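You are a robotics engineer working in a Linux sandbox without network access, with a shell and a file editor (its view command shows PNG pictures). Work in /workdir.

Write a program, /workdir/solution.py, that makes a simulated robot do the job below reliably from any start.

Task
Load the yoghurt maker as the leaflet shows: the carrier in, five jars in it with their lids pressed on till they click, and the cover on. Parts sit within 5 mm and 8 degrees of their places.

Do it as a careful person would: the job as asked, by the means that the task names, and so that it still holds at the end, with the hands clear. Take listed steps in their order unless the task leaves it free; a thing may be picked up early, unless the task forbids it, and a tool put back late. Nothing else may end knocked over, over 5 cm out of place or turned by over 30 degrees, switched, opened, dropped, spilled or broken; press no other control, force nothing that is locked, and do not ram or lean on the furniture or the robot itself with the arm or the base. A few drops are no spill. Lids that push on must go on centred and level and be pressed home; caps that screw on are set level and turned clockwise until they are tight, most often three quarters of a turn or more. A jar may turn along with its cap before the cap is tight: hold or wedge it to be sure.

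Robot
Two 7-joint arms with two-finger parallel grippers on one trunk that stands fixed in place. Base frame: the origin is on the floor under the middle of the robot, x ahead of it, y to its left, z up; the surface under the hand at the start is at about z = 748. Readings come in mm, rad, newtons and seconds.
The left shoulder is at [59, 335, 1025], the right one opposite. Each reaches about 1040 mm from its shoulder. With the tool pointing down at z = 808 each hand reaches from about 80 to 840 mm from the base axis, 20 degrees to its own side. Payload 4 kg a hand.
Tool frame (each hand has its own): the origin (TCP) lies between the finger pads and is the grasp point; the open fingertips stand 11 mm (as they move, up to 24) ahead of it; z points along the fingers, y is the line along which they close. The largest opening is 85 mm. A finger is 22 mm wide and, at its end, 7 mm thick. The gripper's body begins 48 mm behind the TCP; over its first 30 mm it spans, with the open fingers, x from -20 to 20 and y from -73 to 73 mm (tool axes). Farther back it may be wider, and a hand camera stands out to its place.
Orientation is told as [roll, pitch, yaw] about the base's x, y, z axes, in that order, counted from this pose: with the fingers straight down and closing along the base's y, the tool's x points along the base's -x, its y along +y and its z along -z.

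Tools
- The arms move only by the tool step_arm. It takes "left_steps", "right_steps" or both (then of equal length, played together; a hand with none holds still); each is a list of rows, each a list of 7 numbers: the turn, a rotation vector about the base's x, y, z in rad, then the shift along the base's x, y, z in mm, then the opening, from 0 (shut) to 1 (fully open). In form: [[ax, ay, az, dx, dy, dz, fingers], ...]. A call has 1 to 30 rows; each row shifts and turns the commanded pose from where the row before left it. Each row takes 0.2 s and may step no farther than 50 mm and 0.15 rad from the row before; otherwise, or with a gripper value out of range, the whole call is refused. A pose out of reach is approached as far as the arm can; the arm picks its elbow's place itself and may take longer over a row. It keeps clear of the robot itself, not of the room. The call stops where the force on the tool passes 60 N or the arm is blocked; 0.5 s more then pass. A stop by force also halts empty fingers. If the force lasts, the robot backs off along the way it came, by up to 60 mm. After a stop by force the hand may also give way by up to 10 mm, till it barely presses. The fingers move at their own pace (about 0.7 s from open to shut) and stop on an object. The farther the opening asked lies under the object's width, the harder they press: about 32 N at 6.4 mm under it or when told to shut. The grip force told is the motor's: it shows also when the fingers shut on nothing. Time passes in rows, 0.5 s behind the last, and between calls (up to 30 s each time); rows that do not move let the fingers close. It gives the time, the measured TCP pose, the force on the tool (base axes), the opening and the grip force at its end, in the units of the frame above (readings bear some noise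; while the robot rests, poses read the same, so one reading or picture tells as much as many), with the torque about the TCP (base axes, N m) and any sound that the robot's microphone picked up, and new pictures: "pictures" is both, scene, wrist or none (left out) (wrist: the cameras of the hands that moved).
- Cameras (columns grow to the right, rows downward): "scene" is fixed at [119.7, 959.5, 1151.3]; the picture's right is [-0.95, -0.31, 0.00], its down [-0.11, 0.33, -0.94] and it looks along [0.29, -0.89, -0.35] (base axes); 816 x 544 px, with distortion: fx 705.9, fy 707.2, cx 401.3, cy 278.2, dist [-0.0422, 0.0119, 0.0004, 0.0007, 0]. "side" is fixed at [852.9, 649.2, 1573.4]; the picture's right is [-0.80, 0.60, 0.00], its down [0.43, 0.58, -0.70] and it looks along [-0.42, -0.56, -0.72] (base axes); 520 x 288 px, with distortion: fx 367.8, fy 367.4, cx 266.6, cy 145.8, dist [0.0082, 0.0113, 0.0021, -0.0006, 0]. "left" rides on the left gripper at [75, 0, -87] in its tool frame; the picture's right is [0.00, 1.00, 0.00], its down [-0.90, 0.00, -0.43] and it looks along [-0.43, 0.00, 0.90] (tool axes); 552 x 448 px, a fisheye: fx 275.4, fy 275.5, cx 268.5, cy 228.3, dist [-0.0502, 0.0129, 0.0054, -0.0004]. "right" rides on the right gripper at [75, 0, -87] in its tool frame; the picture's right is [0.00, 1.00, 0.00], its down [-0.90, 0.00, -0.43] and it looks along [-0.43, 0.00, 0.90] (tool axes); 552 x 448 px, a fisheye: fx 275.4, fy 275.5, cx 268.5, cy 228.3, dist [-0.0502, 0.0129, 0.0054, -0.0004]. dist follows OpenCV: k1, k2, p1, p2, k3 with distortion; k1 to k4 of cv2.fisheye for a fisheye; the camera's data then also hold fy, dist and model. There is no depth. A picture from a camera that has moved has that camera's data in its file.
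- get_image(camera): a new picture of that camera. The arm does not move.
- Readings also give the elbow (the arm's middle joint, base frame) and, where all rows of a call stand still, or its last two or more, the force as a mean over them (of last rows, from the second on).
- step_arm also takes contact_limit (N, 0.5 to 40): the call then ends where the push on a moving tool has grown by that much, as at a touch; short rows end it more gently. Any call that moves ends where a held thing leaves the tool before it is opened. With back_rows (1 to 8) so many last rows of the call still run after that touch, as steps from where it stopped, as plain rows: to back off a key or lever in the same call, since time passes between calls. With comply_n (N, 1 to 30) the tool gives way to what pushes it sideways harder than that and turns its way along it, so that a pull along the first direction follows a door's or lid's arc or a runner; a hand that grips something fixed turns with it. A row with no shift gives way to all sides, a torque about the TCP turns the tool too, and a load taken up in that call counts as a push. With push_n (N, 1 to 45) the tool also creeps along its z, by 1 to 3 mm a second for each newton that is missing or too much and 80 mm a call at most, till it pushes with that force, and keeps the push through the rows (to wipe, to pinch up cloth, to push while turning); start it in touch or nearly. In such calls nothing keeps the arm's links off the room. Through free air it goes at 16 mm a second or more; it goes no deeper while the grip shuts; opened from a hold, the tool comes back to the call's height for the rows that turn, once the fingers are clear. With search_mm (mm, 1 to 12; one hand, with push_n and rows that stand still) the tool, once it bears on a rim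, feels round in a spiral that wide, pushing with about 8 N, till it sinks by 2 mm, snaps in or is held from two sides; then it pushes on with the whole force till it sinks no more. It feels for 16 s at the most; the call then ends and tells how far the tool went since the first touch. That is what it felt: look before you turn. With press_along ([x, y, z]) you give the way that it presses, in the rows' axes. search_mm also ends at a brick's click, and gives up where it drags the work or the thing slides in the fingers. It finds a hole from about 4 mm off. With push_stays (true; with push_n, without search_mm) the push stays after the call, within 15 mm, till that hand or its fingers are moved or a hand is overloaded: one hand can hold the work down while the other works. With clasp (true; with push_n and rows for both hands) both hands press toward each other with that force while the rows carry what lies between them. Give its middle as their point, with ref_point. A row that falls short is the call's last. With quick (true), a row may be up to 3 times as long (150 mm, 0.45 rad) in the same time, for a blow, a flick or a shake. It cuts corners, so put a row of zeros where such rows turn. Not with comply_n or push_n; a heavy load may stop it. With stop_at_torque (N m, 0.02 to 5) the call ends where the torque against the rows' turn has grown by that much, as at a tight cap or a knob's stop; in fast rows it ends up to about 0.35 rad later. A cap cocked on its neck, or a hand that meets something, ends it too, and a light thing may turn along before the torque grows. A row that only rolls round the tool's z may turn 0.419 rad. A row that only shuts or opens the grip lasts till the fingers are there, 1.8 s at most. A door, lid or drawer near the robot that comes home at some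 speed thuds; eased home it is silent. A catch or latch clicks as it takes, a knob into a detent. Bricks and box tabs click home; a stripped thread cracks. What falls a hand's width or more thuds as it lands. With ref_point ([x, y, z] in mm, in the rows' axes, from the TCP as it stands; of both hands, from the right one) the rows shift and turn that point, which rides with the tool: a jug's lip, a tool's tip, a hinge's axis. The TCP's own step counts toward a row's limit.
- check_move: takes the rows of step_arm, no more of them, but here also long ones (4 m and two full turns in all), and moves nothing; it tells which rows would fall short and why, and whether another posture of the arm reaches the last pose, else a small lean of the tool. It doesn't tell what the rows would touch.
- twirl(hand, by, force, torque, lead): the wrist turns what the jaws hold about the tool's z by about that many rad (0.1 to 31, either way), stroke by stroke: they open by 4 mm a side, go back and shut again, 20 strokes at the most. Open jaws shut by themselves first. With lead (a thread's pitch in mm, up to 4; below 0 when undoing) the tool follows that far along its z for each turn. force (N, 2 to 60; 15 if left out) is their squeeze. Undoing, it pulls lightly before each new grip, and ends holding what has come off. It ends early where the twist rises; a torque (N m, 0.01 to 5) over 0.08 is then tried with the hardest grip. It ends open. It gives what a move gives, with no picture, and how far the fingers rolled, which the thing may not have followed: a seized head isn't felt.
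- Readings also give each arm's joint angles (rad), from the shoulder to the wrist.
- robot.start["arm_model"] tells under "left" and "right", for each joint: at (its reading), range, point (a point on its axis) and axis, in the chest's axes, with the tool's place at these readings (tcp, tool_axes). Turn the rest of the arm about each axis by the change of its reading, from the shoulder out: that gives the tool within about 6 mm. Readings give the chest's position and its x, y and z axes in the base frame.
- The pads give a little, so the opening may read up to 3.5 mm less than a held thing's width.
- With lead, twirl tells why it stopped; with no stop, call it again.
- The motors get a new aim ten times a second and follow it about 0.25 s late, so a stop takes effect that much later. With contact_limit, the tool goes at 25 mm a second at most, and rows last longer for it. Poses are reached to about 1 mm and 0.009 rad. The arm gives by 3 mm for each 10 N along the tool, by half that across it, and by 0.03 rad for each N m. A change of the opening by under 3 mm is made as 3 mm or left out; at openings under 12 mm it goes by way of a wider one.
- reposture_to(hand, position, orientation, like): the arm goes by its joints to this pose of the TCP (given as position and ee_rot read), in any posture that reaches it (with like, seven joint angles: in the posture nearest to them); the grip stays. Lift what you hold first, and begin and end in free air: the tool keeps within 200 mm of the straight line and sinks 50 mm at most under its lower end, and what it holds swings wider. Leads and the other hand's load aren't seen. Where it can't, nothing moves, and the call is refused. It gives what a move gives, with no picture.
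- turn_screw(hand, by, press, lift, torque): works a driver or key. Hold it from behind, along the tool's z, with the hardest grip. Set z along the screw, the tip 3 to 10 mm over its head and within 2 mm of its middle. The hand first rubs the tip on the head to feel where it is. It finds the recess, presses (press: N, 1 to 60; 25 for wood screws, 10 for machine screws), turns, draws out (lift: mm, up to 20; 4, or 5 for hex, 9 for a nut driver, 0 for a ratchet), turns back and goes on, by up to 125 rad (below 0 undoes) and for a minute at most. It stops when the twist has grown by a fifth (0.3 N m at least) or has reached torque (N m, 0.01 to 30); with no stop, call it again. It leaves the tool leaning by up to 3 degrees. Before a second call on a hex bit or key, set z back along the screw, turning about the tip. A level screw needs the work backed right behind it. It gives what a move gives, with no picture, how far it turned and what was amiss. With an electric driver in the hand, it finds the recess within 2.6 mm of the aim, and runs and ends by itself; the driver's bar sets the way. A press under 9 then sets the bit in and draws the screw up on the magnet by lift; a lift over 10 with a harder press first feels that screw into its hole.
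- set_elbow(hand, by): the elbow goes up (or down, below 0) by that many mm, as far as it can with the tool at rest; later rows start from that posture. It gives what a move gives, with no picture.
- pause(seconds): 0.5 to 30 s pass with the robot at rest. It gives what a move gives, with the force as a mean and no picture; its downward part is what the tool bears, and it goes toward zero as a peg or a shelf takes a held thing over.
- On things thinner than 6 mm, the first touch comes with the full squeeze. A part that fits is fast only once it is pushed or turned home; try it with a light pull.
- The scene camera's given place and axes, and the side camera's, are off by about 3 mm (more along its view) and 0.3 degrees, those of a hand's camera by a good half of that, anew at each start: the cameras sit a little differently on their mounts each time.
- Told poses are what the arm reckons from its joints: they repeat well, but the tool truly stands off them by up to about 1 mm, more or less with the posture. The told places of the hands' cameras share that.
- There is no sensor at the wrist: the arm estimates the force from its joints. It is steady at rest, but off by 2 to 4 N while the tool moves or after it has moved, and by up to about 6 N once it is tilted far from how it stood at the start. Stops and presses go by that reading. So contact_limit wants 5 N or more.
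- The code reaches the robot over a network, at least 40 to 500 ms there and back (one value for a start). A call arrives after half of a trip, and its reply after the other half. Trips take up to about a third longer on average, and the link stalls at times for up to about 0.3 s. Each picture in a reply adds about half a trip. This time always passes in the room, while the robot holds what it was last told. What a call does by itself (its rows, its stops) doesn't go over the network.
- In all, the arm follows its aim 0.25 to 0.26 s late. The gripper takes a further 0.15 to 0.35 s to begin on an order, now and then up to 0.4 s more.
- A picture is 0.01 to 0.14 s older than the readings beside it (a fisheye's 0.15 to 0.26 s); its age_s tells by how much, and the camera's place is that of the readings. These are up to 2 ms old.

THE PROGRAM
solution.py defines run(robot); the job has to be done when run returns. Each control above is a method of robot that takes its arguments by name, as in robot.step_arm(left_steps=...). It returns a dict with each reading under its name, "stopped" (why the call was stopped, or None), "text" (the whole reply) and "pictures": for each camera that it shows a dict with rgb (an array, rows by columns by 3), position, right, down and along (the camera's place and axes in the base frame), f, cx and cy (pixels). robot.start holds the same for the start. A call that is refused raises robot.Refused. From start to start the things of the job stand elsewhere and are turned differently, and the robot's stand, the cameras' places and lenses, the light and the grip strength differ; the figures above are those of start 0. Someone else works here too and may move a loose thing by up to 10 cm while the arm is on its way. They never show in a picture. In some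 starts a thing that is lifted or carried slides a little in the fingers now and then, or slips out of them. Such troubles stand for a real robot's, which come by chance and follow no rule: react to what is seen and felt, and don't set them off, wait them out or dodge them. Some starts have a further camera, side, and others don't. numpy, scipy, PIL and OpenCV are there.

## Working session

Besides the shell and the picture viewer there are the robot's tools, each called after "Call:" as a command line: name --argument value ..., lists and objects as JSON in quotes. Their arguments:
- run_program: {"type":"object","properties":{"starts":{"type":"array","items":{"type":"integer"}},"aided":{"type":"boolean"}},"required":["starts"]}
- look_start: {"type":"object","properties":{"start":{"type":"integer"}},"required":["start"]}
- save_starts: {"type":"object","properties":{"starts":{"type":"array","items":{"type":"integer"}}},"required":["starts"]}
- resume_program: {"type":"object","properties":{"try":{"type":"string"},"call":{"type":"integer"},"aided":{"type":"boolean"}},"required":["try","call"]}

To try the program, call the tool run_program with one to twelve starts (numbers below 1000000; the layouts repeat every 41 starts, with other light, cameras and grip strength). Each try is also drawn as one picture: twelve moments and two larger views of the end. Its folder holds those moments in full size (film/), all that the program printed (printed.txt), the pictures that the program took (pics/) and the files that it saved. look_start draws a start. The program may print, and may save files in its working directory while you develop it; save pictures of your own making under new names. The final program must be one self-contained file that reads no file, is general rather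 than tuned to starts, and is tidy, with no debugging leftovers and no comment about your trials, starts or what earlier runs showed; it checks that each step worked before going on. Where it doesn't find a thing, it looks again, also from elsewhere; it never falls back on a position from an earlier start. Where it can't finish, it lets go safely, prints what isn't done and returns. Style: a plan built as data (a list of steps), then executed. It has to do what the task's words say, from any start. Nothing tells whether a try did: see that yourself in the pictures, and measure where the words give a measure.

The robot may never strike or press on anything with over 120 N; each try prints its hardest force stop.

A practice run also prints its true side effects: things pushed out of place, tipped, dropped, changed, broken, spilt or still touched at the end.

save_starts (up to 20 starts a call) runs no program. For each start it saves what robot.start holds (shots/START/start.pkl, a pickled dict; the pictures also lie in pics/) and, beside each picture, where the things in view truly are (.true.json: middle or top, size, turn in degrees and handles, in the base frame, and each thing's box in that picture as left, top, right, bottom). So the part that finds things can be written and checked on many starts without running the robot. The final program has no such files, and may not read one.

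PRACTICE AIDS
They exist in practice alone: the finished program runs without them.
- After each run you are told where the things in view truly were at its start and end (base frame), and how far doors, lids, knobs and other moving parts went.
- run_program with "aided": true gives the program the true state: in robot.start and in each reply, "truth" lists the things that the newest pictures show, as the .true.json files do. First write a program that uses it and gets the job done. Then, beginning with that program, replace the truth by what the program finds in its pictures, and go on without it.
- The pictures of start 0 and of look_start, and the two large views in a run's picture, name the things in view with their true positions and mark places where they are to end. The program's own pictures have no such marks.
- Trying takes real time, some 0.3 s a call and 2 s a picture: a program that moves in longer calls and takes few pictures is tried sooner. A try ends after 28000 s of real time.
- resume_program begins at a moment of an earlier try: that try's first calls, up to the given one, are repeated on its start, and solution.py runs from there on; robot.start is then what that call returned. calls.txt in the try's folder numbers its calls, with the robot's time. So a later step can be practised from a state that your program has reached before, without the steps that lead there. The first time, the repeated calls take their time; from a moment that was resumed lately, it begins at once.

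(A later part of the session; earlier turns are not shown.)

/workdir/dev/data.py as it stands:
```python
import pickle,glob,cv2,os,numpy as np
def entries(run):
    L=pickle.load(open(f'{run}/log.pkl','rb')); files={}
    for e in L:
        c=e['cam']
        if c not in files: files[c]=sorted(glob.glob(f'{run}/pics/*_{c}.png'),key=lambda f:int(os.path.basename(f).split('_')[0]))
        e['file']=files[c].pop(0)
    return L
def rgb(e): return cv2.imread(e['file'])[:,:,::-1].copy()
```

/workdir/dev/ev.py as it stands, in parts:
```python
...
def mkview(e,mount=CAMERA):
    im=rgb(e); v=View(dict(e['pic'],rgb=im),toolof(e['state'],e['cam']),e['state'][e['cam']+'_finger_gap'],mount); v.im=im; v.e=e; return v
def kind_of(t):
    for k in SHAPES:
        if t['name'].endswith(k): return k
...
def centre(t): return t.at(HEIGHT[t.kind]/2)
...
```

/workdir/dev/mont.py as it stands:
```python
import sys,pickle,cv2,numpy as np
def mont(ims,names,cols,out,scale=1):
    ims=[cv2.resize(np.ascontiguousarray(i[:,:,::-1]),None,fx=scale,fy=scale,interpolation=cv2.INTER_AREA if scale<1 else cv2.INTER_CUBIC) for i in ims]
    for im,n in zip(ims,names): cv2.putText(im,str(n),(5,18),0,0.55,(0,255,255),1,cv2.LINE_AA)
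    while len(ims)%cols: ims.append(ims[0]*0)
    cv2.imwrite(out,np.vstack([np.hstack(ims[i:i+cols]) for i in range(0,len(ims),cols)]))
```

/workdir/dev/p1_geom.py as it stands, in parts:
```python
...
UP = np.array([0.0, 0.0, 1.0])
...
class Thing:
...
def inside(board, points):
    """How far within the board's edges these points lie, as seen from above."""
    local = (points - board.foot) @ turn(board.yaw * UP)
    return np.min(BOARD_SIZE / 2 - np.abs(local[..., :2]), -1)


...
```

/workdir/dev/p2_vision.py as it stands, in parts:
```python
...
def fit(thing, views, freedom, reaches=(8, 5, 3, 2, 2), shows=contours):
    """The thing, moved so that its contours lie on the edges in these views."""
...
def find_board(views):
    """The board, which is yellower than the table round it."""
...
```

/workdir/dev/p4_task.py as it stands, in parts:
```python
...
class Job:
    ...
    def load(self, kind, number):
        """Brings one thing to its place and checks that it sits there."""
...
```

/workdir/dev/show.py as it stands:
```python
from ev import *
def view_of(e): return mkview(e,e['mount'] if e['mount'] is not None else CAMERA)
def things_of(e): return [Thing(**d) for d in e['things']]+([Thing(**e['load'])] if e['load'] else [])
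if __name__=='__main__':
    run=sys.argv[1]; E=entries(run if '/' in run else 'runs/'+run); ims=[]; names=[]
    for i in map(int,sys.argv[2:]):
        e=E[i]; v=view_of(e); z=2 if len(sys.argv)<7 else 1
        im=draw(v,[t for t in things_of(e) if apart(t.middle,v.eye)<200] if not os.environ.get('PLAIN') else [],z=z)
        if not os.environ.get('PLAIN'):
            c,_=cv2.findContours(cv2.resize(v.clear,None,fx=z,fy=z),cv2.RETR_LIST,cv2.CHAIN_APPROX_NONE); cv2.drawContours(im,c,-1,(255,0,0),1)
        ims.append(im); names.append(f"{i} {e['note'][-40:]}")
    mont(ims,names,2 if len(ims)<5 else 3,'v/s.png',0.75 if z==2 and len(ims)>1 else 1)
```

```bash
cd /workdir && ls runs | tr '\n' ' ' | cut -c1-900; echo; sed -n 1,400p runs/011_start4/dev.txt | grep -A32 "STEP jar 2" | cut -c1-200; sed -n 1,900p runs/011_start4/dev.txt | grep -A42 "STEP lid 2" | tail -26| cut -c1-200
```

```text
004_start9 005_start0 006_start26 007_start26 008_start44 008_start50 008_start57 008_start58 008_start60 008_start64 008_start70 008_start76 008_start77 008_start78 008_start80 008_start81 009_start26 010_start0 010_start26 010_start44 010_start9 011_start0 011_start1 011_start10 011_start11 011_start2 011_start4 011_start5 011_start6 011_start7 011_start8 

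STEP jar 2 in #69
    #70 t132 step l n8  [557.7 300.9 1039.4] F[2 -4 1] gap 85.1 q[-0.5 0.2 -0.5 1.8 -0.1 0.8 0.4]  
    #71 t135 repo l n0  [399.4 561.0 1040.3] F[1 0 1] gap 85.1 q[-0.6 0.3 -0.0 1.6 0.0 1.3 0.0]  
    #72 t138 step l n14  [707.8 134.6 888.6] F[0 -3 1] gap 85.1 q[0.0 0.9 -0.4 1.2 0.2 0.9 0.4]  
  fit confirm<load carrier pic23 s0.72 moved [-0.6 -0.3 0.0] err [-1.3 0.4 0.0] tilt 0/0 yaw 0.3
 take jar left lean 18 take -12 give -45 merit 5.7 from [477 469 760] to [738 105 782]
    #74 t141 step l n11  [475.7 468.8 903.5] F[1 -3 2] gap 85.1 q[-0.8 0.4 -0.5 2.0 0.0 0.5 0.6]  
  fit confirm<take jar pic24 s0.72 moved [-0.7 0.0 0.0] err [-1.8 -0.1 0.0] tilt 0/0
    #76 t143 step l n1  [476.0 468.6 903.5] F[1 -3 2] gap 70.5 q[-0.8 0.4 -0.5 2.0 0.0 0.5 0.6]  
    #77 t144 step l n2  [475.2 469.0 902.6] F[1 -4 3] gap 70.5 q[-0.8 0.4 -0.5 2.0 0.0 0.5 0.6]  
    #78 t148 step l n17 {'contact_limit': 10} [475.7 469.1 820.4] F[2 -2 3] gap 70.5 q[-0.8 0.6 -0.4 2.1 0.1 0.3 0.6]  
  fit confirm<take jar pic25 s0.69 moved [0.7 -0.6 0.0] err [-1.1 -0.7 0.0] tilt 0/0
    #80 t149 step l n2  [475.7 469.2 820.8] F[1 -2 3] gap 70.5 q[-0.8 0.6 -0.4 2.1 0.1 0.3 0.6]  
    #81 t151 step l n1  [475.8 469.2 820.8] F[2 -1 4] gap 52.8 q[-0.8 0.6 -0.4 2.1 0.1 0.3 0.6]  
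    #82 t152 step l n5  [475.9 468.6 937.7] F[1 -2 -1] gap 52.8 q[-0.9 0.3 -0.5 2.0 -0.0 0.6 0.6]  
 seat
    #83 t156 step l n16  [736.6 105.2 935.4] F[-0 -3 0] gap 52.8 q[0.1 0.9 -0.5 0.9 0.2 1.1 0.4]  
  inhand pic26 jar err [-0.4 0.2 -0.4] tilt 0/0
    #85 t160 step l n13 {'contact_limit': 10} [737.0 106.5 870.4] F[0 -3 1] gap 52.8 q[0.1 1.0 -0.5 1.0 0.3 0.9 0.4]  
    #86 t161 step l n2  [737.0 106.5 870.9] F[0 -3 1] gap 52.8 q[0.1 1.0 -0.5 1.0 0.3 0.9 0.4]  
    #87 t165 step l n18 {'contact_limit': 7} [737.2 105.9 842.8] F[1 -3 2] gap 52.8 q[0.1 1.0 -0.5 1.0 0.3 0.9 0.4] stopped in row 18 (left hand): CONTACT 
    #88 t167 step l n4 {'contact_limit': 7} [736.7 106.8 842.9] F[1 -5 3] gap 52.8 q[0.1 1.0 -0.5 1.0 0.3 0.9 0.4] stopped in row 4 (left hand): CONTACT 
  let go at [737.6 105.3 782.1]
    #89 t168 step l n1  [736.8 106.8 843.0] F[1 -5 3] gap 63.6 q[0.1 1.0 -0.5 1.0 0.3 0.9 0.4]  
    #90 t169 step l n3  [736.9 106.5 896.4] F[1 -3 2] gap 63.6 q[0.1 0.9 -0.5 1.0 0.3 1.0 0.4]  
    #91 t171 step l n1  [737.0 106.7 896.4] F[1 -3 1] gap 85.1 q[0.1 0.9 -0.5 1.0 0.3 1.0 0.4]  
    #92 t172 step l n2  [706.5 136.2 889.1] F[2 -3 2] gap 85.1 q[-0.0 0.9 -0.5 1.2 0.3 0.9 0.4]  
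  fit confirm<load jar pic27 s0.90 moved [-0.6 1.0 0.0] err [-1.9 -0.3 0.0] tilt 0/0
STEP jar 3 in #93
    #94 t174 step l n7  [553.0 348.3 1040.4] F[0 -4 2] gap 85.1 q[-0.7 0.4 -0.7 1.5 0.0 1.1 0.8]  
    #95 t177 repo l n0  [399.6 560.3 1040.2] F[1 -1 4] gap 85.1 q[-0.6 0.3 -0.0 1.6 0.0 1.3 0.0]  
    #96 t182 step r n17  [659.2 -18.7 890.9] F[1 -1 -1] gap 85.1 q[0.0 0.9 -0.6 1.3 0.3 0.7 0.6]  
  fit confirm<load carrier pic28 s0.63 moved [1.0 0.4 0.0] err [-0.3 0.9 0.0] tilt 0/0 yaw 0.2
  inhand pic57 lid err [-1.2 0.5 0.2] tilt 0/0
    #240 t436 step l n2 {'contact_limit': 10} [733.0 112.3 894.6] F[1 -6 1] gap 56.8 q[-0.2 0.9 -0.7 1.3 0.1 0.6 0.9]  
    #241 t437 step l n2  [733.7 113.1 894.7] F[1 -5 2] gap 56.8 q[-0.2 0.9 -0.7 1.3 0.1 0.6 0.9]  
    #242 t441 step l n18 {'contact_limit': 7} [733.8 112.8 866.7] F[-2 -5 8] gap 56.8 q[-0.2 1.0 -0.7 1.3 0.1 0.5 0.9]  
  let go at [738.7 105.2 841.6]
    #243 t443 step l n1  [733.6 113.0 866.7] F[1 -7 0] gap 65.5 q[-0.2 1.0 -0.7 1.3 0.1 0.5 0.9]  
    #244 t444 step l n2  [732.9 113.0 890.2] F[2 -5 2] gap 65.5 q[-0.2 1.0 -0.7 1.3 0.1 0.6 0.9]  
    #245 t445 step l n2  [733.7 112.9 896.3] F[1 -6 1] gap 65.5 q[-0.2 0.9 -0.7 1.3 0.1 0.6 0.9]  
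    #246 t446 step l n1  [733.7 112.9 896.2] F[1 -6 1] gap 85.1 q[-0.2 0.9 -0.7 1.3 0.1 0.6 0.9]  
    #247 t447 step l n2  [735.4 110.3 891.3] F[1 -5 2] gap 85.1 q[-0.2 0.9 -0.7 1.3 0.1 0.6 0.9]  
 press
    #249 t449 step l n1  [735.3 110.2 891.1] F[1 -5 2] gap 0.0 q[-0.2 0.9 -0.7 1.3 0.1 0.6 0.9]  
    #250 t450 step l n2  [735.6 110.3 902.3] F[0 -6 1] gap 0.0 q[-0.2 0.9 -0.7 1.3 0.1 0.6 0.8]  
    #251 t451 step l n2  [734.0 110.8 901.6] F[2 -7 -0] gap 0.0 q[-0.2 0.9 -0.7 1.3 0.1 0.6 0.8]  
    #252 t454 step l n13 {'contact_limit': 7} [734.5 110.8 881.4] F[0 -5 3] gap 0.0 q[-0.2 1.0 -0.7 1.3 0.1 0.6 0.9] stopped in row 13 (left hand): CONTACT 
    #253 t456 step l n3 {'contact_limit': 7} [734.5 110.8 881.3] F[-0 -5 7] gap 0.0 q[-0.2 1.0 -0.7 1.3 0.1 0.5 0.9]  
    #254 t457 step l n5 {'push_n': 24} [733.7 110.8 879.9] F[-2 -5 24] gap 0.0 q[-0.3 1.0 -0.7 1.3 0.1 0.5 0.9]  snap
    #255 t458 step l n2  [730.6 111.8 883.7] F[0 -5 1] gap 0.0 q[-0.2 1.0 -0.7 1.3 0.1 0.5 0.9]  
    #256 t459 step l n2  [733.5 111.5 902.7] F[-0 -5 1] gap 0.0 q[-0.3 0.9 -0.7 1.3 0.1 0.6 0.9]  
STEP lid 3 pressed on #256
    #257 t462 step l n7  [566.4 335.6 1039.1] F[0 -5 0] gap 0.0 q[-1.1 0.6 -1.1 1.6 -0.1 0.9 1.2]  
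    #258 t466 repo l n0  [399.7 559.7 1040.2] F[2 -2 1] gap 0.0 q[-0.6 0.3 -0.1 1.6 0.0 1.3 0.0]  
    #259 t468 step l n1  [399.8 559.7 1040.0] F[3 -2 0] gap 84.7 q[-0.6 0.3 -0.1 1.6 0.0 1.3 0.0]  
    #260 t472 step l n15  [632.4 13.9 888.7] F[2 -2 1] gap 84.7 q[0.4 0.8 -0.2 1.3 0.4 0.8 -0.7]  
  fit confirm<load jar pic59 s0.91 moved [0.1 -0.2 0.0] err [-1.2 -0.1 0.0] tilt 0/0
 take lid left lean 18 take -36 give -9 merit 8.6 from [524 -63 760] to [675 6 841]
```

```bash
cd /workdir && cat dev/ev.py dev/t9.py; python3 - <<'E'
import re,glob,collections
import numpy as np
D=collections.defaultdict(list)
for f in glob.glob('runs/01[01]_start*/dev.txt'):
    kind=None; mode=None; prev=''
    for l in open(f):
        m=re.match(r' take (\w+)',l)
        if m: kind=m[1]
        if l.strip() in('seat','set_down'): mode=l.strip()
        m=re.match(r'  let go at \[(.*)\]',l)
        if m: D[kind,mode].append((float(m[1].split()[2]),'CONTACT' in prev))
        prev=l
for k,v in D.items():
    v=np.array(v); print(k,len(v),np.percentile(v[:,0],[0,10,50,90,100]).round(1),v[:,1].mean())
E
```

```text
import sys,pickle,numpy as np,cv2,os,time,warnings; sys.path.insert(0,'/workdir/dev'); os.chdir('/workdir')
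import types
M=types.ModuleType('sol'); sys.modules['sol']=M
src=''.join(open(f'dev/{p}').read() for p in ('p1_geom.py','p2_vision.py','p3_motion.py','p4_task.py') if os.path.exists(f'dev/{p}'))
exec(compile(src,'sol','exec'),M.__dict__)
globals().update({k:v for k,v in M.__dict__.items() if not k.startswith('__')})
from mont import mont
from data import entries,rgb
def toolof(st,h): return Pose(np.array(st[h+'_position']),Rotation.from_euler('xyz',st[h+'_ee_rot']).as_matrix()@np.diag([-1.,1,-1]))
def mkview(e,mount=CAMERA):
    im=rgb(e); v=View(dict(e['pic'],rgb=im),toolof(e['state'],e['cam']),e['state'][e['cam']+'_finger_gap'],mount); v.im=im; v.e=e; return v
def kind_of(t):
    for k in SHAPES:
        if t['name'].endswith(k): return k
def truths(E):
    T={}
    for e in E:
        for t in e['truth'] or []:
            if kind_of(t): T[(t['name'],tuple(np.round(np.array(t['centre'])/20)))]=t
    return list(T.values())
HEIGHT=dict(base=58,carrier=50,jar=68,lid=15,cover=81)
def centre(t): return t.at(HEIGHT[t.kind]/2)
def draw(v,things,z=3,box=None,shows=None):
    im=cv2.resize(v.im,None,fx=z,fy=z,interpolation=cv2.INTER_CUBIC)
    for t in things:
        for P,_,s in (shows or contours)(t,v.eye):
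            for p in (v.project(P)+.5)*z-.5: cv2.circle(im,tuple(int(round(x)) for x in p),1,(0,255,0),-1)
    if box is not None:
        u,w=((v.project(box[0])+.5)*z).astype(int); b=box[1]*z
        im=np.pad(im,((b,b),(b,b),(0,0)))[max(w,0):max(w,0)+2*b,max(u,0):max(u,0)+2*b]
        im=np.pad(im,((0,2*b-im.shape[0]),(0,2*b-im.shape[1]),(0,0)))
    return im
def mounts(E):
    out={}
    for h in HANDS:
        e=[e for e in E if e['cam']==h and e['note']=='survey'][:4]
        out[h]=camera_mount([dict(x['pic'],rgb=rgb(x)) for x in e],toolof(e[-1]['state'],h))
    return out
from show import *
import glob
rng=np.random.default_rng(0)
def cases(pattern,kinds,want):
    for run in sorted(glob.glob(pattern)):
        E=entries(run)
        for i,e in enumerate(E):
            if not want(e['note']): continue
            tool=toolof(e['state'],e['cam']); eye=tool.world(e['mount'])
            ref=eye if 'look_down' in e['note'] else tool.place
            for t in e['truth']:
                k=kind_of(t)
                if k in kinds and apart(t['centre'],ref)<8 and t['tilt']<2:
                    yield run,i,e,t,Thing(k,np.array([*t['centre'][:2],t['centre'][2]-HEIGHT[k]/2+(.5 if k in('lid','cover') else 0)*-1]),yaw=radians(t['yaw']-90))
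if __name__=='__main__':
  res={}
  for run,i,e,t,T in cases('runs/01[01]_*',('base','carrier','cover'),lambda n:'look_down' in n or 'take/look' in n):
    if T.kind=='carrier' and any(kind_of(x)=='lid' and x['centre'][2]>830 for x in e['truth']): continue
    v=view_of(e).without([x for x in things_of(e) if x.kind in('jar','lid') and (x.kind=='jar' or x.foot[2]>800)])
    g=replace(T,foot=T.foot+[*rng.normal(0,1.5,2),0]); row=[]
    for fr in ((30,30,0,0,0,.3),(30,30,5,0,0,.3)):
        r=fit(g,[v],fr); row+=[r.support,*(r.foot-T.foot)]
    key=T.kind+('-down' if 'look_down' in e['note'] else '-take'); res.setdefault(key,[]).append(row)
    if T.kind=='base': print(run[5:],i,e['cam'],np.round(row,2))
  for k,r in res.items():
    r=np.array(r); print(k,len(r),'min',r[:,[0,4]].min(0).round(2),'mean',r.mean(0).round(2),'sd',r.std(0).round(2))
('carrier', 'seat') 14 [801.8 801.8 801.9 802.2 802.2] 0.8571428571428571
('jar', 'seat') 68 [781.  781.8 782.1 782.4 784.4] 0.8970588235294118
('jar', 'set_down') 17 [759.7 760.  760.3 763.4 772.8] 1.0
('lid', 'seat') 65 [840.  841.  841.4 841.7 842.1] 0.8
('lid', 'set_down') 16 [758.7 759.7 760.  760.3 760.4] 1.0
('cover', 'seat') 13 [809.7 810.  810.3 810.6 810.6] 0.9230769230769231
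```

```bash
cd /workdir && grep -H inhand runs/01[01]_start*/dev.txt | awk '{z=$8; gsub(/\]/,"",z); if (z>2.5||z<-2.5) print}' | cut -c6-120; cat > dev/t11.py <<'E'
from show import *
import glob
res={}
for run in sorted(glob.glob('runs/01[01]_*')):
    E=entries(run)
    for i,e in enumerate(E):
        if not e['load'] or 'seat' not in e['note']: continue
        L=Thing(**e['load']); c=centre(L)
        T=[t for t in e['truth'] if kind_of(t)==L.kind]
        if not T: continue
        t=min(T,key=lambda t:np.linalg.norm(c-t['centre'])); dz=t['centre'][2]-c[2]
        v=view_of(e)
        fits=[fit(replace(L,foot=L.foot-d*UP),[v],(1,1,5,0,0,0),(4,3,2)) for d in (0,7,14)]
        b=max(fits,key=lambda f:f.support)
        row=[dz,b.foot[2]-L.foot[2],b.support]
        res.setdefault(L.kind,[]).append(row)
        if abs(dz)>2.5 or abs(row[1]-dz)>2.5: print(run[5:],i,L.kind,np.round(row,2),[(round(f.foot[2]-L.foot[2],1),round(f.support,2)) for f in fits])
for k,r in res.items():
    r=np.array(r); d=r[:,1]-r[:,0]; print(k,len(r),'err',np.percentile(d,[0,10,50,90,100]).round(1),'support',np.percentile(r[:,2],[0,10,50,100]).round(2))
E
python3 dev/t11.py
```

```text
010_start0/dev.txt:  inhand pic16 carrier err [-0.3 0.0 -0.1] tilt 0/0 yaw -0.5
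010_start0/dev.txt:  inhand pic26 jar err [-0.7 0.1 -0.4] tilt 0/0
010_start26/dev.txt:  inhand pic21 jar err [0.0 -0.8 -0.4] tilt 0/0
010_start26/dev.txt:  inhand pic26 jar err [0.2 -0.6 -0.7] tilt 0/0
010_start26/dev.txt:  inhand pic41 jar err [-0.7 -0.7 -0.2] tilt 0/0
010_start44/dev.txt:  inhand pic25 carrier err [0.7 0.3 -0.9] tilt 0/0 yaw 0.3
010_start44/dev.txt:  inhand pic40 jar err [-0.4 -1.2 -0.4] tilt 1/1
010_start44/dev.txt:  inhand pic45 jar err [-0.2 -0.3 -0.5] tilt 0/0
010_start44/dev.txt:  inhand pic56 jar err [-0.9 -0.3 -0.1] tilt 0/0
010_start44/dev.txt:  inhand pic66 lid err [-0.7 1.1 -0.3] tilt 0/0
010_start44/dev.txt:  inhand pic82 lid err [-0.2 -0.6 -1.4] tilt 1/1
010_start44/dev.txt:  inhand pic98 cover err [0.5 -0.4 -0.1] tilt 0/0
010_start9/dev.txt:  inhand pic16 carrier err [0.4 -0.3 -0.3] tilt 0/0 yaw -0.5
010_start9/dev.txt:  inhand pic26 jar err [-0.6 0.4 -0.5] tilt 1/1
010_start9/dev.txt:  inhand pic31 jar err [-0.4 -0.5 -0.3] tilt 1/1
010_start9/dev.txt:  inhand pic42 jar err [-0.3 0.2 -0.7] tilt 0/0
010_start9/dev.txt:  inhand pic71 lid err [-0.3 0.9 -0.1] tilt 0/0
011_start0/dev.txt:  inhand pic16 carrier err [0.0 0.3 -0.3] tilt 0/0 yaw -0.7
011_start0/dev.txt:  inhand pic21 jar err [-0.2 -0.3 -0.6] tilt 0/0
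011_start0/dev.txt:  inhand pic26 jar err [0.9 -0.4 -0.4] tilt 0/0
011_start0/dev.txt:  inhand pic41 jar err [0.1 0.3 -0.8] tilt 0/1
011_start0/dev.txt:  inhand pic73 lid err [0.4 -1.1 -0.3] tilt 1/1
011_start0/dev.txt:  inhand pic78 lid err [1.0 -0.2 -0.3] tilt 1/1
011_start0/dev.txt:  inhand pic89 lid err [0.5 0.5 -1.0] tilt 0/0
011_start0/dev.txt:  inhand pic99 lid err [0.0 -0.3 -0.3] tilt 0/0
011_start1/dev.txt:  inhand pic16 carrier err [-0.3 -0.2 -0.1] tilt 0/1 yaw 1.0
011_start1/dev.txt:  inhand pic26 jar err [-0.4 -0.4 -0.1] tilt 0/0
011_start1/dev.txt:  inhand pic31 jar err [-0.7 1.0 -0.0] tilt 1/1
011_start1/dev.txt:  inhand pic36 jar err [1.3 -0.6 -0.2] tilt 0/1
011_start1/dev.txt:  inhand pic47 jar err [-0.2 0.7 -0.6] tilt 0/0
011_start1/dev.txt:  inhand pic57 lid err [0.2 0.3 -0.2] tilt 0/0
011_start1/dev.txt:  inhand pic62 lid err [-0.2 0.4 -1.8] tilt 1/1
011_start1/dev.txt:  inhand pic77 cover err [0.9 -1.1 -0.1] tilt 0/0
011_start10/dev.txt:  inhand pic17 carrier err [0.4 0.9 -0.1] tilt 0/1 yaw -0.5
011_start10/dev.txt:  inhand pic27 jar err [-0.3 -0.6 6.3] tilt 1/0
011_start10/dev.txt:  inhand pic39 jar err [-0.5 -0.5 -0.2] tilt 0/1
011_start10/dev.txt:  inhand pic44 jar err [-0.1 0.1 -0.0] tilt 1/0
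011_start10/dev.txt:  inhand pic55 jar err [-0.4 0.4 -0.1] tilt 0/1
011_start10/dev.txt:  inhand pic76 jar err [0.6 0.7 -0.3] tilt 0/0
011_start10/dev.txt:  inhand pic86 lid err [-0.3 0.4 -0.1] tilt 0/0
011_start10/dev.txt:  inhand pic96 lid err [0.2 0.6 -0.1] tilt 0/0
011_start10/dev.txt:  inhand pic107 lid err [-0.9 -0.5 -0.1] tilt 0/0
011_start11/dev.txt:  inhand pic43 carrier err [0.8 0.5 -0.2] tilt 0/0 yaw 0.9
011_start11/dev.txt:  inhand pic48 jar err [-0.1 0.4 -0.3] tilt 0/0
011_start11/dev.txt:  inhand pic74 jar err [0.4 0.1 -0.2] tilt 0/0
011_start11/dev.txt:  inhand pic84 lid err [0.8 0.4 -0.1] tilt 0/0
011_start11/dev.txt:  inhand pic111 lid err [-0.5 0.0 -0.6] tilt 0/0
011_start2/dev.txt:  inhand pic25 carrier err [-1.0 1.3 -0.0] tilt 1/1 yaw 0.0
011_start2/dev.txt:  inhand pic45 jar err [-0.2 0.7 -0.0] tilt 0/0
011_start2/dev.txt:  inhand pic84 lid err [-0.1 0.2 -0.5] tilt 0/0
011_start4/dev.txt:  inhand pic21 jar err [-0.2 -1.0 -0.2] tilt 0/0
011_start4/dev.txt:  inhand pic26 jar err [-0.4 0.2 -0.4] tilt 0/0
011_start4/dev.txt:  inhand pic31 jar err [-0.8 -0.0 -0.4] tilt 0/0
011_start4/dev.txt:  inhand pic36 jar err [-0.6 -0.7 -0.4] tilt 0/0
011_start4/dev.txt:  inhand pic52 lid err [-0.9 0.9 -0.4] tilt 0/0
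011_start4/dev.txt:  inhand pic67 lid err [-0.3 0.1 -0.2] tilt 1/0
011_start4/dev.txt:  inhand pic72 lid err [-0.8 -0.3 -0.2] tilt 1/1
011_start4/dev.txt:  inhand pic77 cover err [-1.6 -0.4 -0.4] tilt 0/0
011_start5/dev.txt:  inhand pic22 jar err [-0.5 1.1 -0.5] tilt 0/0
011_start5/dev.txt:  inhand pic52 lid err [0.6 0.8 -0.3] tilt 0/0
011_start5/dev.txt:  inhand pic63 lid err [-0.6 -0.0 -0.0] tilt 1/1
011_start5/dev.txt:  inhand pic73 lid err [-1.4 0.4 -0.2] tilt 0/0
011_start6/dev.txt:  inhand pic31 jar err [0.3 0.1 -0.0] tilt 0/0
011_start6/dev.txt:  inhand pic42 jar err [0.6 0.6 -0.6] tilt 0/0
011_start6/dev.txt:  inhand pic54 jar err [0.1 0.2 -0.8] tilt 1/1
011_start6/dev.txt:  inhand pic65 jar err [-0.3 -0.4 -0.5] tilt 1/1
011_start6/dev.txt:  inhand pic70 lid err [0.4 1.5 -0.9] tilt 0/0
011_start6/dev.txt:  inhand pic80 lid err [0.0 1.2 -0.4] tilt 0/0
011_start6/dev.txt:  inhand pic102 lid err [-0.5 0.2 -0.4] tilt 0/0
011_start6/dev.txt:  inhand pic107 cover err [1.3 -0.3 -0.2] tilt 0/0
011_start7/dev.txt:  inhand pic27 carrier err [0.4 0.4 -0.4] tilt 0/0 yaw -0.9
011_start7/dev.txt:  inhand pic47 jar err [-0.2 -0.3 -0.6] tilt 0/0
011_start7/dev.txt:  inhand pic58 jar err [0.1 -0.5 -0.8] tilt 0/0
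011_start7/dev.txt:  inhand pic68 lid err [-0.3 -0.8 -0.4] tilt 0/0
011_start7/dev.txt:  inhand pic78 lid err [-0.2 -0.4 -0.2] tilt 0/0
011_start7/dev.txt:  inhand pic83 lid err [-0.1 0.6 -0.4] tilt 0/0
011_start7/dev.txt:  inhand pic88 cover err [0.3 0.1 -1.0] tilt 1/0
011_start8/dev.txt:  inhand pic31 jar err [0.4 0.1 -0.2] tilt 0/0
011_start8/dev.txt:  inhand pic58 jar err [1.1 0.6 -0.4] tilt 0/0
011_start8/dev.txt:  inhand pic68 lid err [-0.2 0.9 -0.5] tilt 0/0
011_start8/dev.txt:  inhand pic73 lid err [1.2 0.4 -0.3] tilt 0/1
011_start8/dev.txt:  inhand pic78 lid err [0.5 0.4 -0.3] tilt 0/0
011_start8/dev.txt:  inhand pic89 lid err [0.5 0.2 -0.1] tilt 0/0
011_start8/dev.txt:  inhand pic94 cover err [1.0 0.5 -0.2] tilt 0/0
011_start10 27 jar [-6.31 -4.79  0.82] [(np.float64(1.1), np.float64(0.47)), (np.float64(-4.8), np.float64(0.82)), (np.float64(-4.8), np.float64(0.81))]
011_start10 76 jar [0.33 3.09 0.89] [(np.float64(3.1), np.float64(0.89)), (np.float64(-3.3), np.float64(0.52)), (np.float64(-11.0), np.float64(0.31))]
011_start11 53 jar [-0.19  2.59  0.88] [(np.float64(2.6), np.float64(0.88)), (np.float64(2.5), np.float64(0.88)), (np.float64(-3.3), np.float64(0.47))]
011_start11 58 jar [-0.49  2.4   0.86] [(np.float64(2.4), np.float64(0.86)), (np.float64(2.4), np.float64(0.86)), (np.float64(-5.3), np.float64(0.36))]
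011_start11 63 jar [-1.2  1.3  0.9] [(np.float64(1.3), np.float64(0.9)), (np.float64(1.2), np.float64(0.89)), (np.float64(1.1), np.float64(0.89))]
011_start5 27 jar [-0.7   2.02  0.67] [(np.float64(2.0), np.float64(0.67)), (np.float64(1.9), np.float64(0.66)), (np.float64(1.8), np.float64(0.67))]
011_start7 42 jar [-0.1   3.24  0.91] [(np.float64(3.2), np.float64(0.91)), (np.float64(3.2), np.float64(0.91)), (np.float64(3.2), np.float64(0.91))]
011_start7 88 cover [ 0.96 -1.71  0.62] [(np.float64(-1.7), np.float64(0.62)), (np.float64(-1.8), np.float64(0.62)), (np.float64(-2.7), np.float64(0.6))]
011_start8 68 lid [ 0.5  -2.04  0.72] [(np.float64(-1.9), np.float64(0.7)), (np.float64(-2.0), np.float64(0.72)), (np.float64(-8.9), np.float64(0.39))]
carrier 14 err [0.4 0.8 1.5 2.  2.1] support [0.76 0.76 0.77 0.82]
jar 70 err [-0.4  0.5  1.4  2.4  3.3] support [0.26 0.47 0.69 0.93]
lid 65 err [-2.5 -1.7 -0.4  1.1  1.9] support [0.33 0.45 0.56 0.73]
cover 13 err [-2.7 -1.5 -0.8  0.1  0.2] support [0.61 0.63 0.7  0.8 ]
```

```bash
cd /workdir && cat dev/data.py; ls shots/0 shots/0/pics | tr '\n' ' '; python3 - <<'E'
import json,glob
t=json.load(open(glob.glob('/workdir/shots/0/pics/*scene*.true.json')[0]))
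print(type(t), (t if isinstance(t,list) else list(t.values())[0])[:2] if not isinstance(t,dict) else str(t)[:700])
E
grep -h "stock" runs/011_start2/dev.txt | head -30 | cut -c1-90 | grep -v "jar\|lid"; grep -h "stock" runs/011_start7/dev.txt | cut -c1-90 | grep -v "jar\|lid"
```

```text
import pickle,glob,cv2,os,numpy as np
def entries(run):
    L=pickle.load(open(f'{run}/log.pkl','rb')); files={}
    for e in L:
        c=e['cam']
        if c not in files: files[c]=sorted(glob.glob(f'{run}/pics/*_{c}.png'),key=lambda f:int(os.path.basename(f).split('_')[0]))
        e['file']=files[c].pop(0)
    return L
def rgb(e): return cv2.imread(e['file'])[:,:,::-1].copy()
shots/0: pics start.pkl  shots/0/pics: 000_left.json 000_left.png 000_left.true.json 000_right.json 000_right.png 000_right.true.json 000_scene.json 000_scene.png 000_scene.true.json 000_side.json 000_side.png 000_side.true.json <class 'dict'> {'time_s': 0.0, 'things': [{'name': 'yoghurt maker base', 'centre': [547.0, 69.0, 789.0], 'size': [216.0, 216.0, 58.0], 'yaw': -89.0, 'tilt': 0, 'foot_top_z': [760.0, 818.0], 'box': [234, 240, 383, 322]}, {'name': 'jar carrier', 'centre': [556.0, -185.0, 785.0], 'size': [194.0, 194.0, 50.0], 'yaw': -89.0, 'tilt': 0, 'foot_top_z': [760.0, 810.0], 'box': [317, 219, 418, 263]}, {'name': 'yoghurt jar', 'centre': [326.0, 375.0, 794.0], 'size': [54.0, 54.0, 68.0], 'yaw': -3.0, 'tilt': 0, 'foot_top_z': [760.0, 828.0], 'box': [355, 357, 410, 441]}, {'name': 'yoghurt jar', 'centre': [372.0, 288.0, 794.0], 'size': [54.0, 54.0, 68.0], 'yaw': -12.0, 'tilt': 0, 'foot_top_z': [760.0, 828.0], 'box': [345, 
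  stock carrier [599 -325 760] s0.77 err [-0.6 2.2 0.0] tilt 0/0 yaw 0.6
  stock cover [608 311 760] s0.83 err [1.0 1.5 -0.5] tilt 0/0
  stock base [606 45 760] s0.79 err [-0.0 1.5 0.0] tilt 0/0 yaw -179.8
  stock carrier [599 -324 760] s0.76 err [-0.7 2.6 0.0] tilt 0/0 yaw 0.6
  stock cover [608 310 760] s0.82 err [1.2 1.5 -0.5] tilt 0/0
  stock base [561 -4 760] s0.79 err [-0.3 1.0 0.0] tilt 0/0 yaw 3.0
  stock cover [608 310 760] s0.82 err [1.2 1.5 -0.5] tilt 0/0
  stock base [561 -4 760] s0.79 err [-0.2 0.8 0.0] tilt 0/0 yaw 3.0
  stock carrier [636 -347 760] s0.81 err [0.1 -0.8 0.0] tilt 0/0 yaw 0.2
  stock cover [617 319 760] s0.79 err [-0.5 -0.7 -0.5] tilt 0/0
  stock base [630 -7 760] s0.76 err [-0.8 -0.5 0.0] tilt 0/0 yaw -178.9
  stock carrier [599 -282 760] s0.80 err [-0.2 -0.2 0.0] tilt 0/0 yaw -0.3
  stock cover [617 319 760] s0.79 err [-0.6 -0.7 -0.5] tilt 0/0
  stock base [630 -7 760] s0.76 err [-0.8 -0.3 0.0] tilt 0/0 yaw -1.0
```

```bash
cd /workdir && cat > dev/t12.py <<'E'
from ev import *
import glob
for run in sorted(glob.glob('runs/008_*'))+sorted(glob.glob('runs/011_*')):
    E=entries(run); S=[e for e in E if 'survey' in e['note']][:8]
    V=[mkview(e) for e in S]; b=find_board(V)
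    T={t['name']:t for e in S for t in e['truth']}
    print(run[5:],b.foot[:2].round(),round(np.degrees(b.yaw)),[(kind_of(t)[:3],t['centre'][:2],int(inside(b,np.array(t['centre'])))) for n,t in sorted(T.items()) if kind_of(t) in('base','carrier','cover')])
E
python3 dev/t12.py | tr -d "'" | sed 's/\.0//g'
```

```text
008_start44 [591.  41.] 0 [(car, [645, -215], 116), (cov, [683, 382], 78), (bas, [670, 11], 91)]
008_start50 [690.  91.] 0 [(car, [759, -190], 101), (cov, [740, 355], 120), (bas, [740, 90], 120)]
008_start57 [693. 135.] -2 [(car, [740, -121], 113), (cov, [753, 399], 120), (bas, [736, 109], 126)]
008_start58 [693. -99.] 0 [(car, [746, -353], 115), (cov, [741, 167], 123), (bas, [741, -98], 122)]
008_start60 [696. 138.] 0 [(car, [749, -118], 117), (cov, [745, 402], 120), (bas, [745, 137], 121)]
008_start64 [495.  91.] 0 [(car, [547, -282], 46), (cov, [550, 453], 58), (bas, [540, 90], 124)]
008_start70 [686.   8.] -1 [(car, [738, -247], 115), (cov, [753, 256], 106), (bas, [736, 8], 120)]
008_start76 [544.  91.] 0 [(car, [593, -166], 118), (cov, [594, 354], 122), (bas, [591, 89], 123)]
008_start77 [546. 140.] 2 [(car, [608, -112], 116), (cov, [585, 407], 121), (bas, [594, 143], 121)]
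008_start78 [647. -19.] -1 [(car, [679, -291], 133), (cov, [699, 276], 123), (bas, [696, -20], 121)]
008_start80 [494.   9.] 0 [(car, [545, -262], 117), (cov, [546, 270], 118), (bas, [544, 5], 119)]
008_start81 [538.   9.] 0 [(car, [593, -247], 115), (cov, [586, 273], 121), (bas, [613, 3], 94)]
011_start0 [497.  69.] 1 [(car, [556, -185], 115), (cov, [543, 334], 120), (bas, [547, 69], 120)]
011_start1 [589.  99.] -2 [(car, [658, -184], 93), (cov, [646, 363], 120), (bas, [639, 98], 120)]
011_start10 [492.  92.] 0 [(car, [545, -165], 116), (cov, [566, 424], 87), (bas, [540, 90], 121)]
011_start11 [640.  36.] -1 [(car, [687, -223], 116), (cov, [695, 297], 121), (bas, [706, 51], 104)]
011_start2 [557.  44.] 0 [(car, [600, -327], 49), (cov, [607, 309], 120), (bas, [606, 44], 120)]
011_start4 [642.  68.] 2 [(car, [696, -235], 116), (cov, [684, 332], 120), (bas, [692, 67], 120)]
011_start5 [547.  -9.] -1 [(car, [600, -266], 114), (cov, [599, 254], 119), (bas, [597, -11], 119)]
011_start6 [594. 119.] 1 [(car, [636, -135], 130), (cov, [640, 384], 120), (bas, [643, 119], 120)]
011_start7 [583.  -7.] 0 [(car, [636, -346], 80), (cov, [618, 320], 93), (bas, [631, -7], 122)]
011_start8 [544.  35.] -1 [(car, [618, -222], 92), (cov, [596, 278], 120), (bas, [592, 33], 121)]
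```

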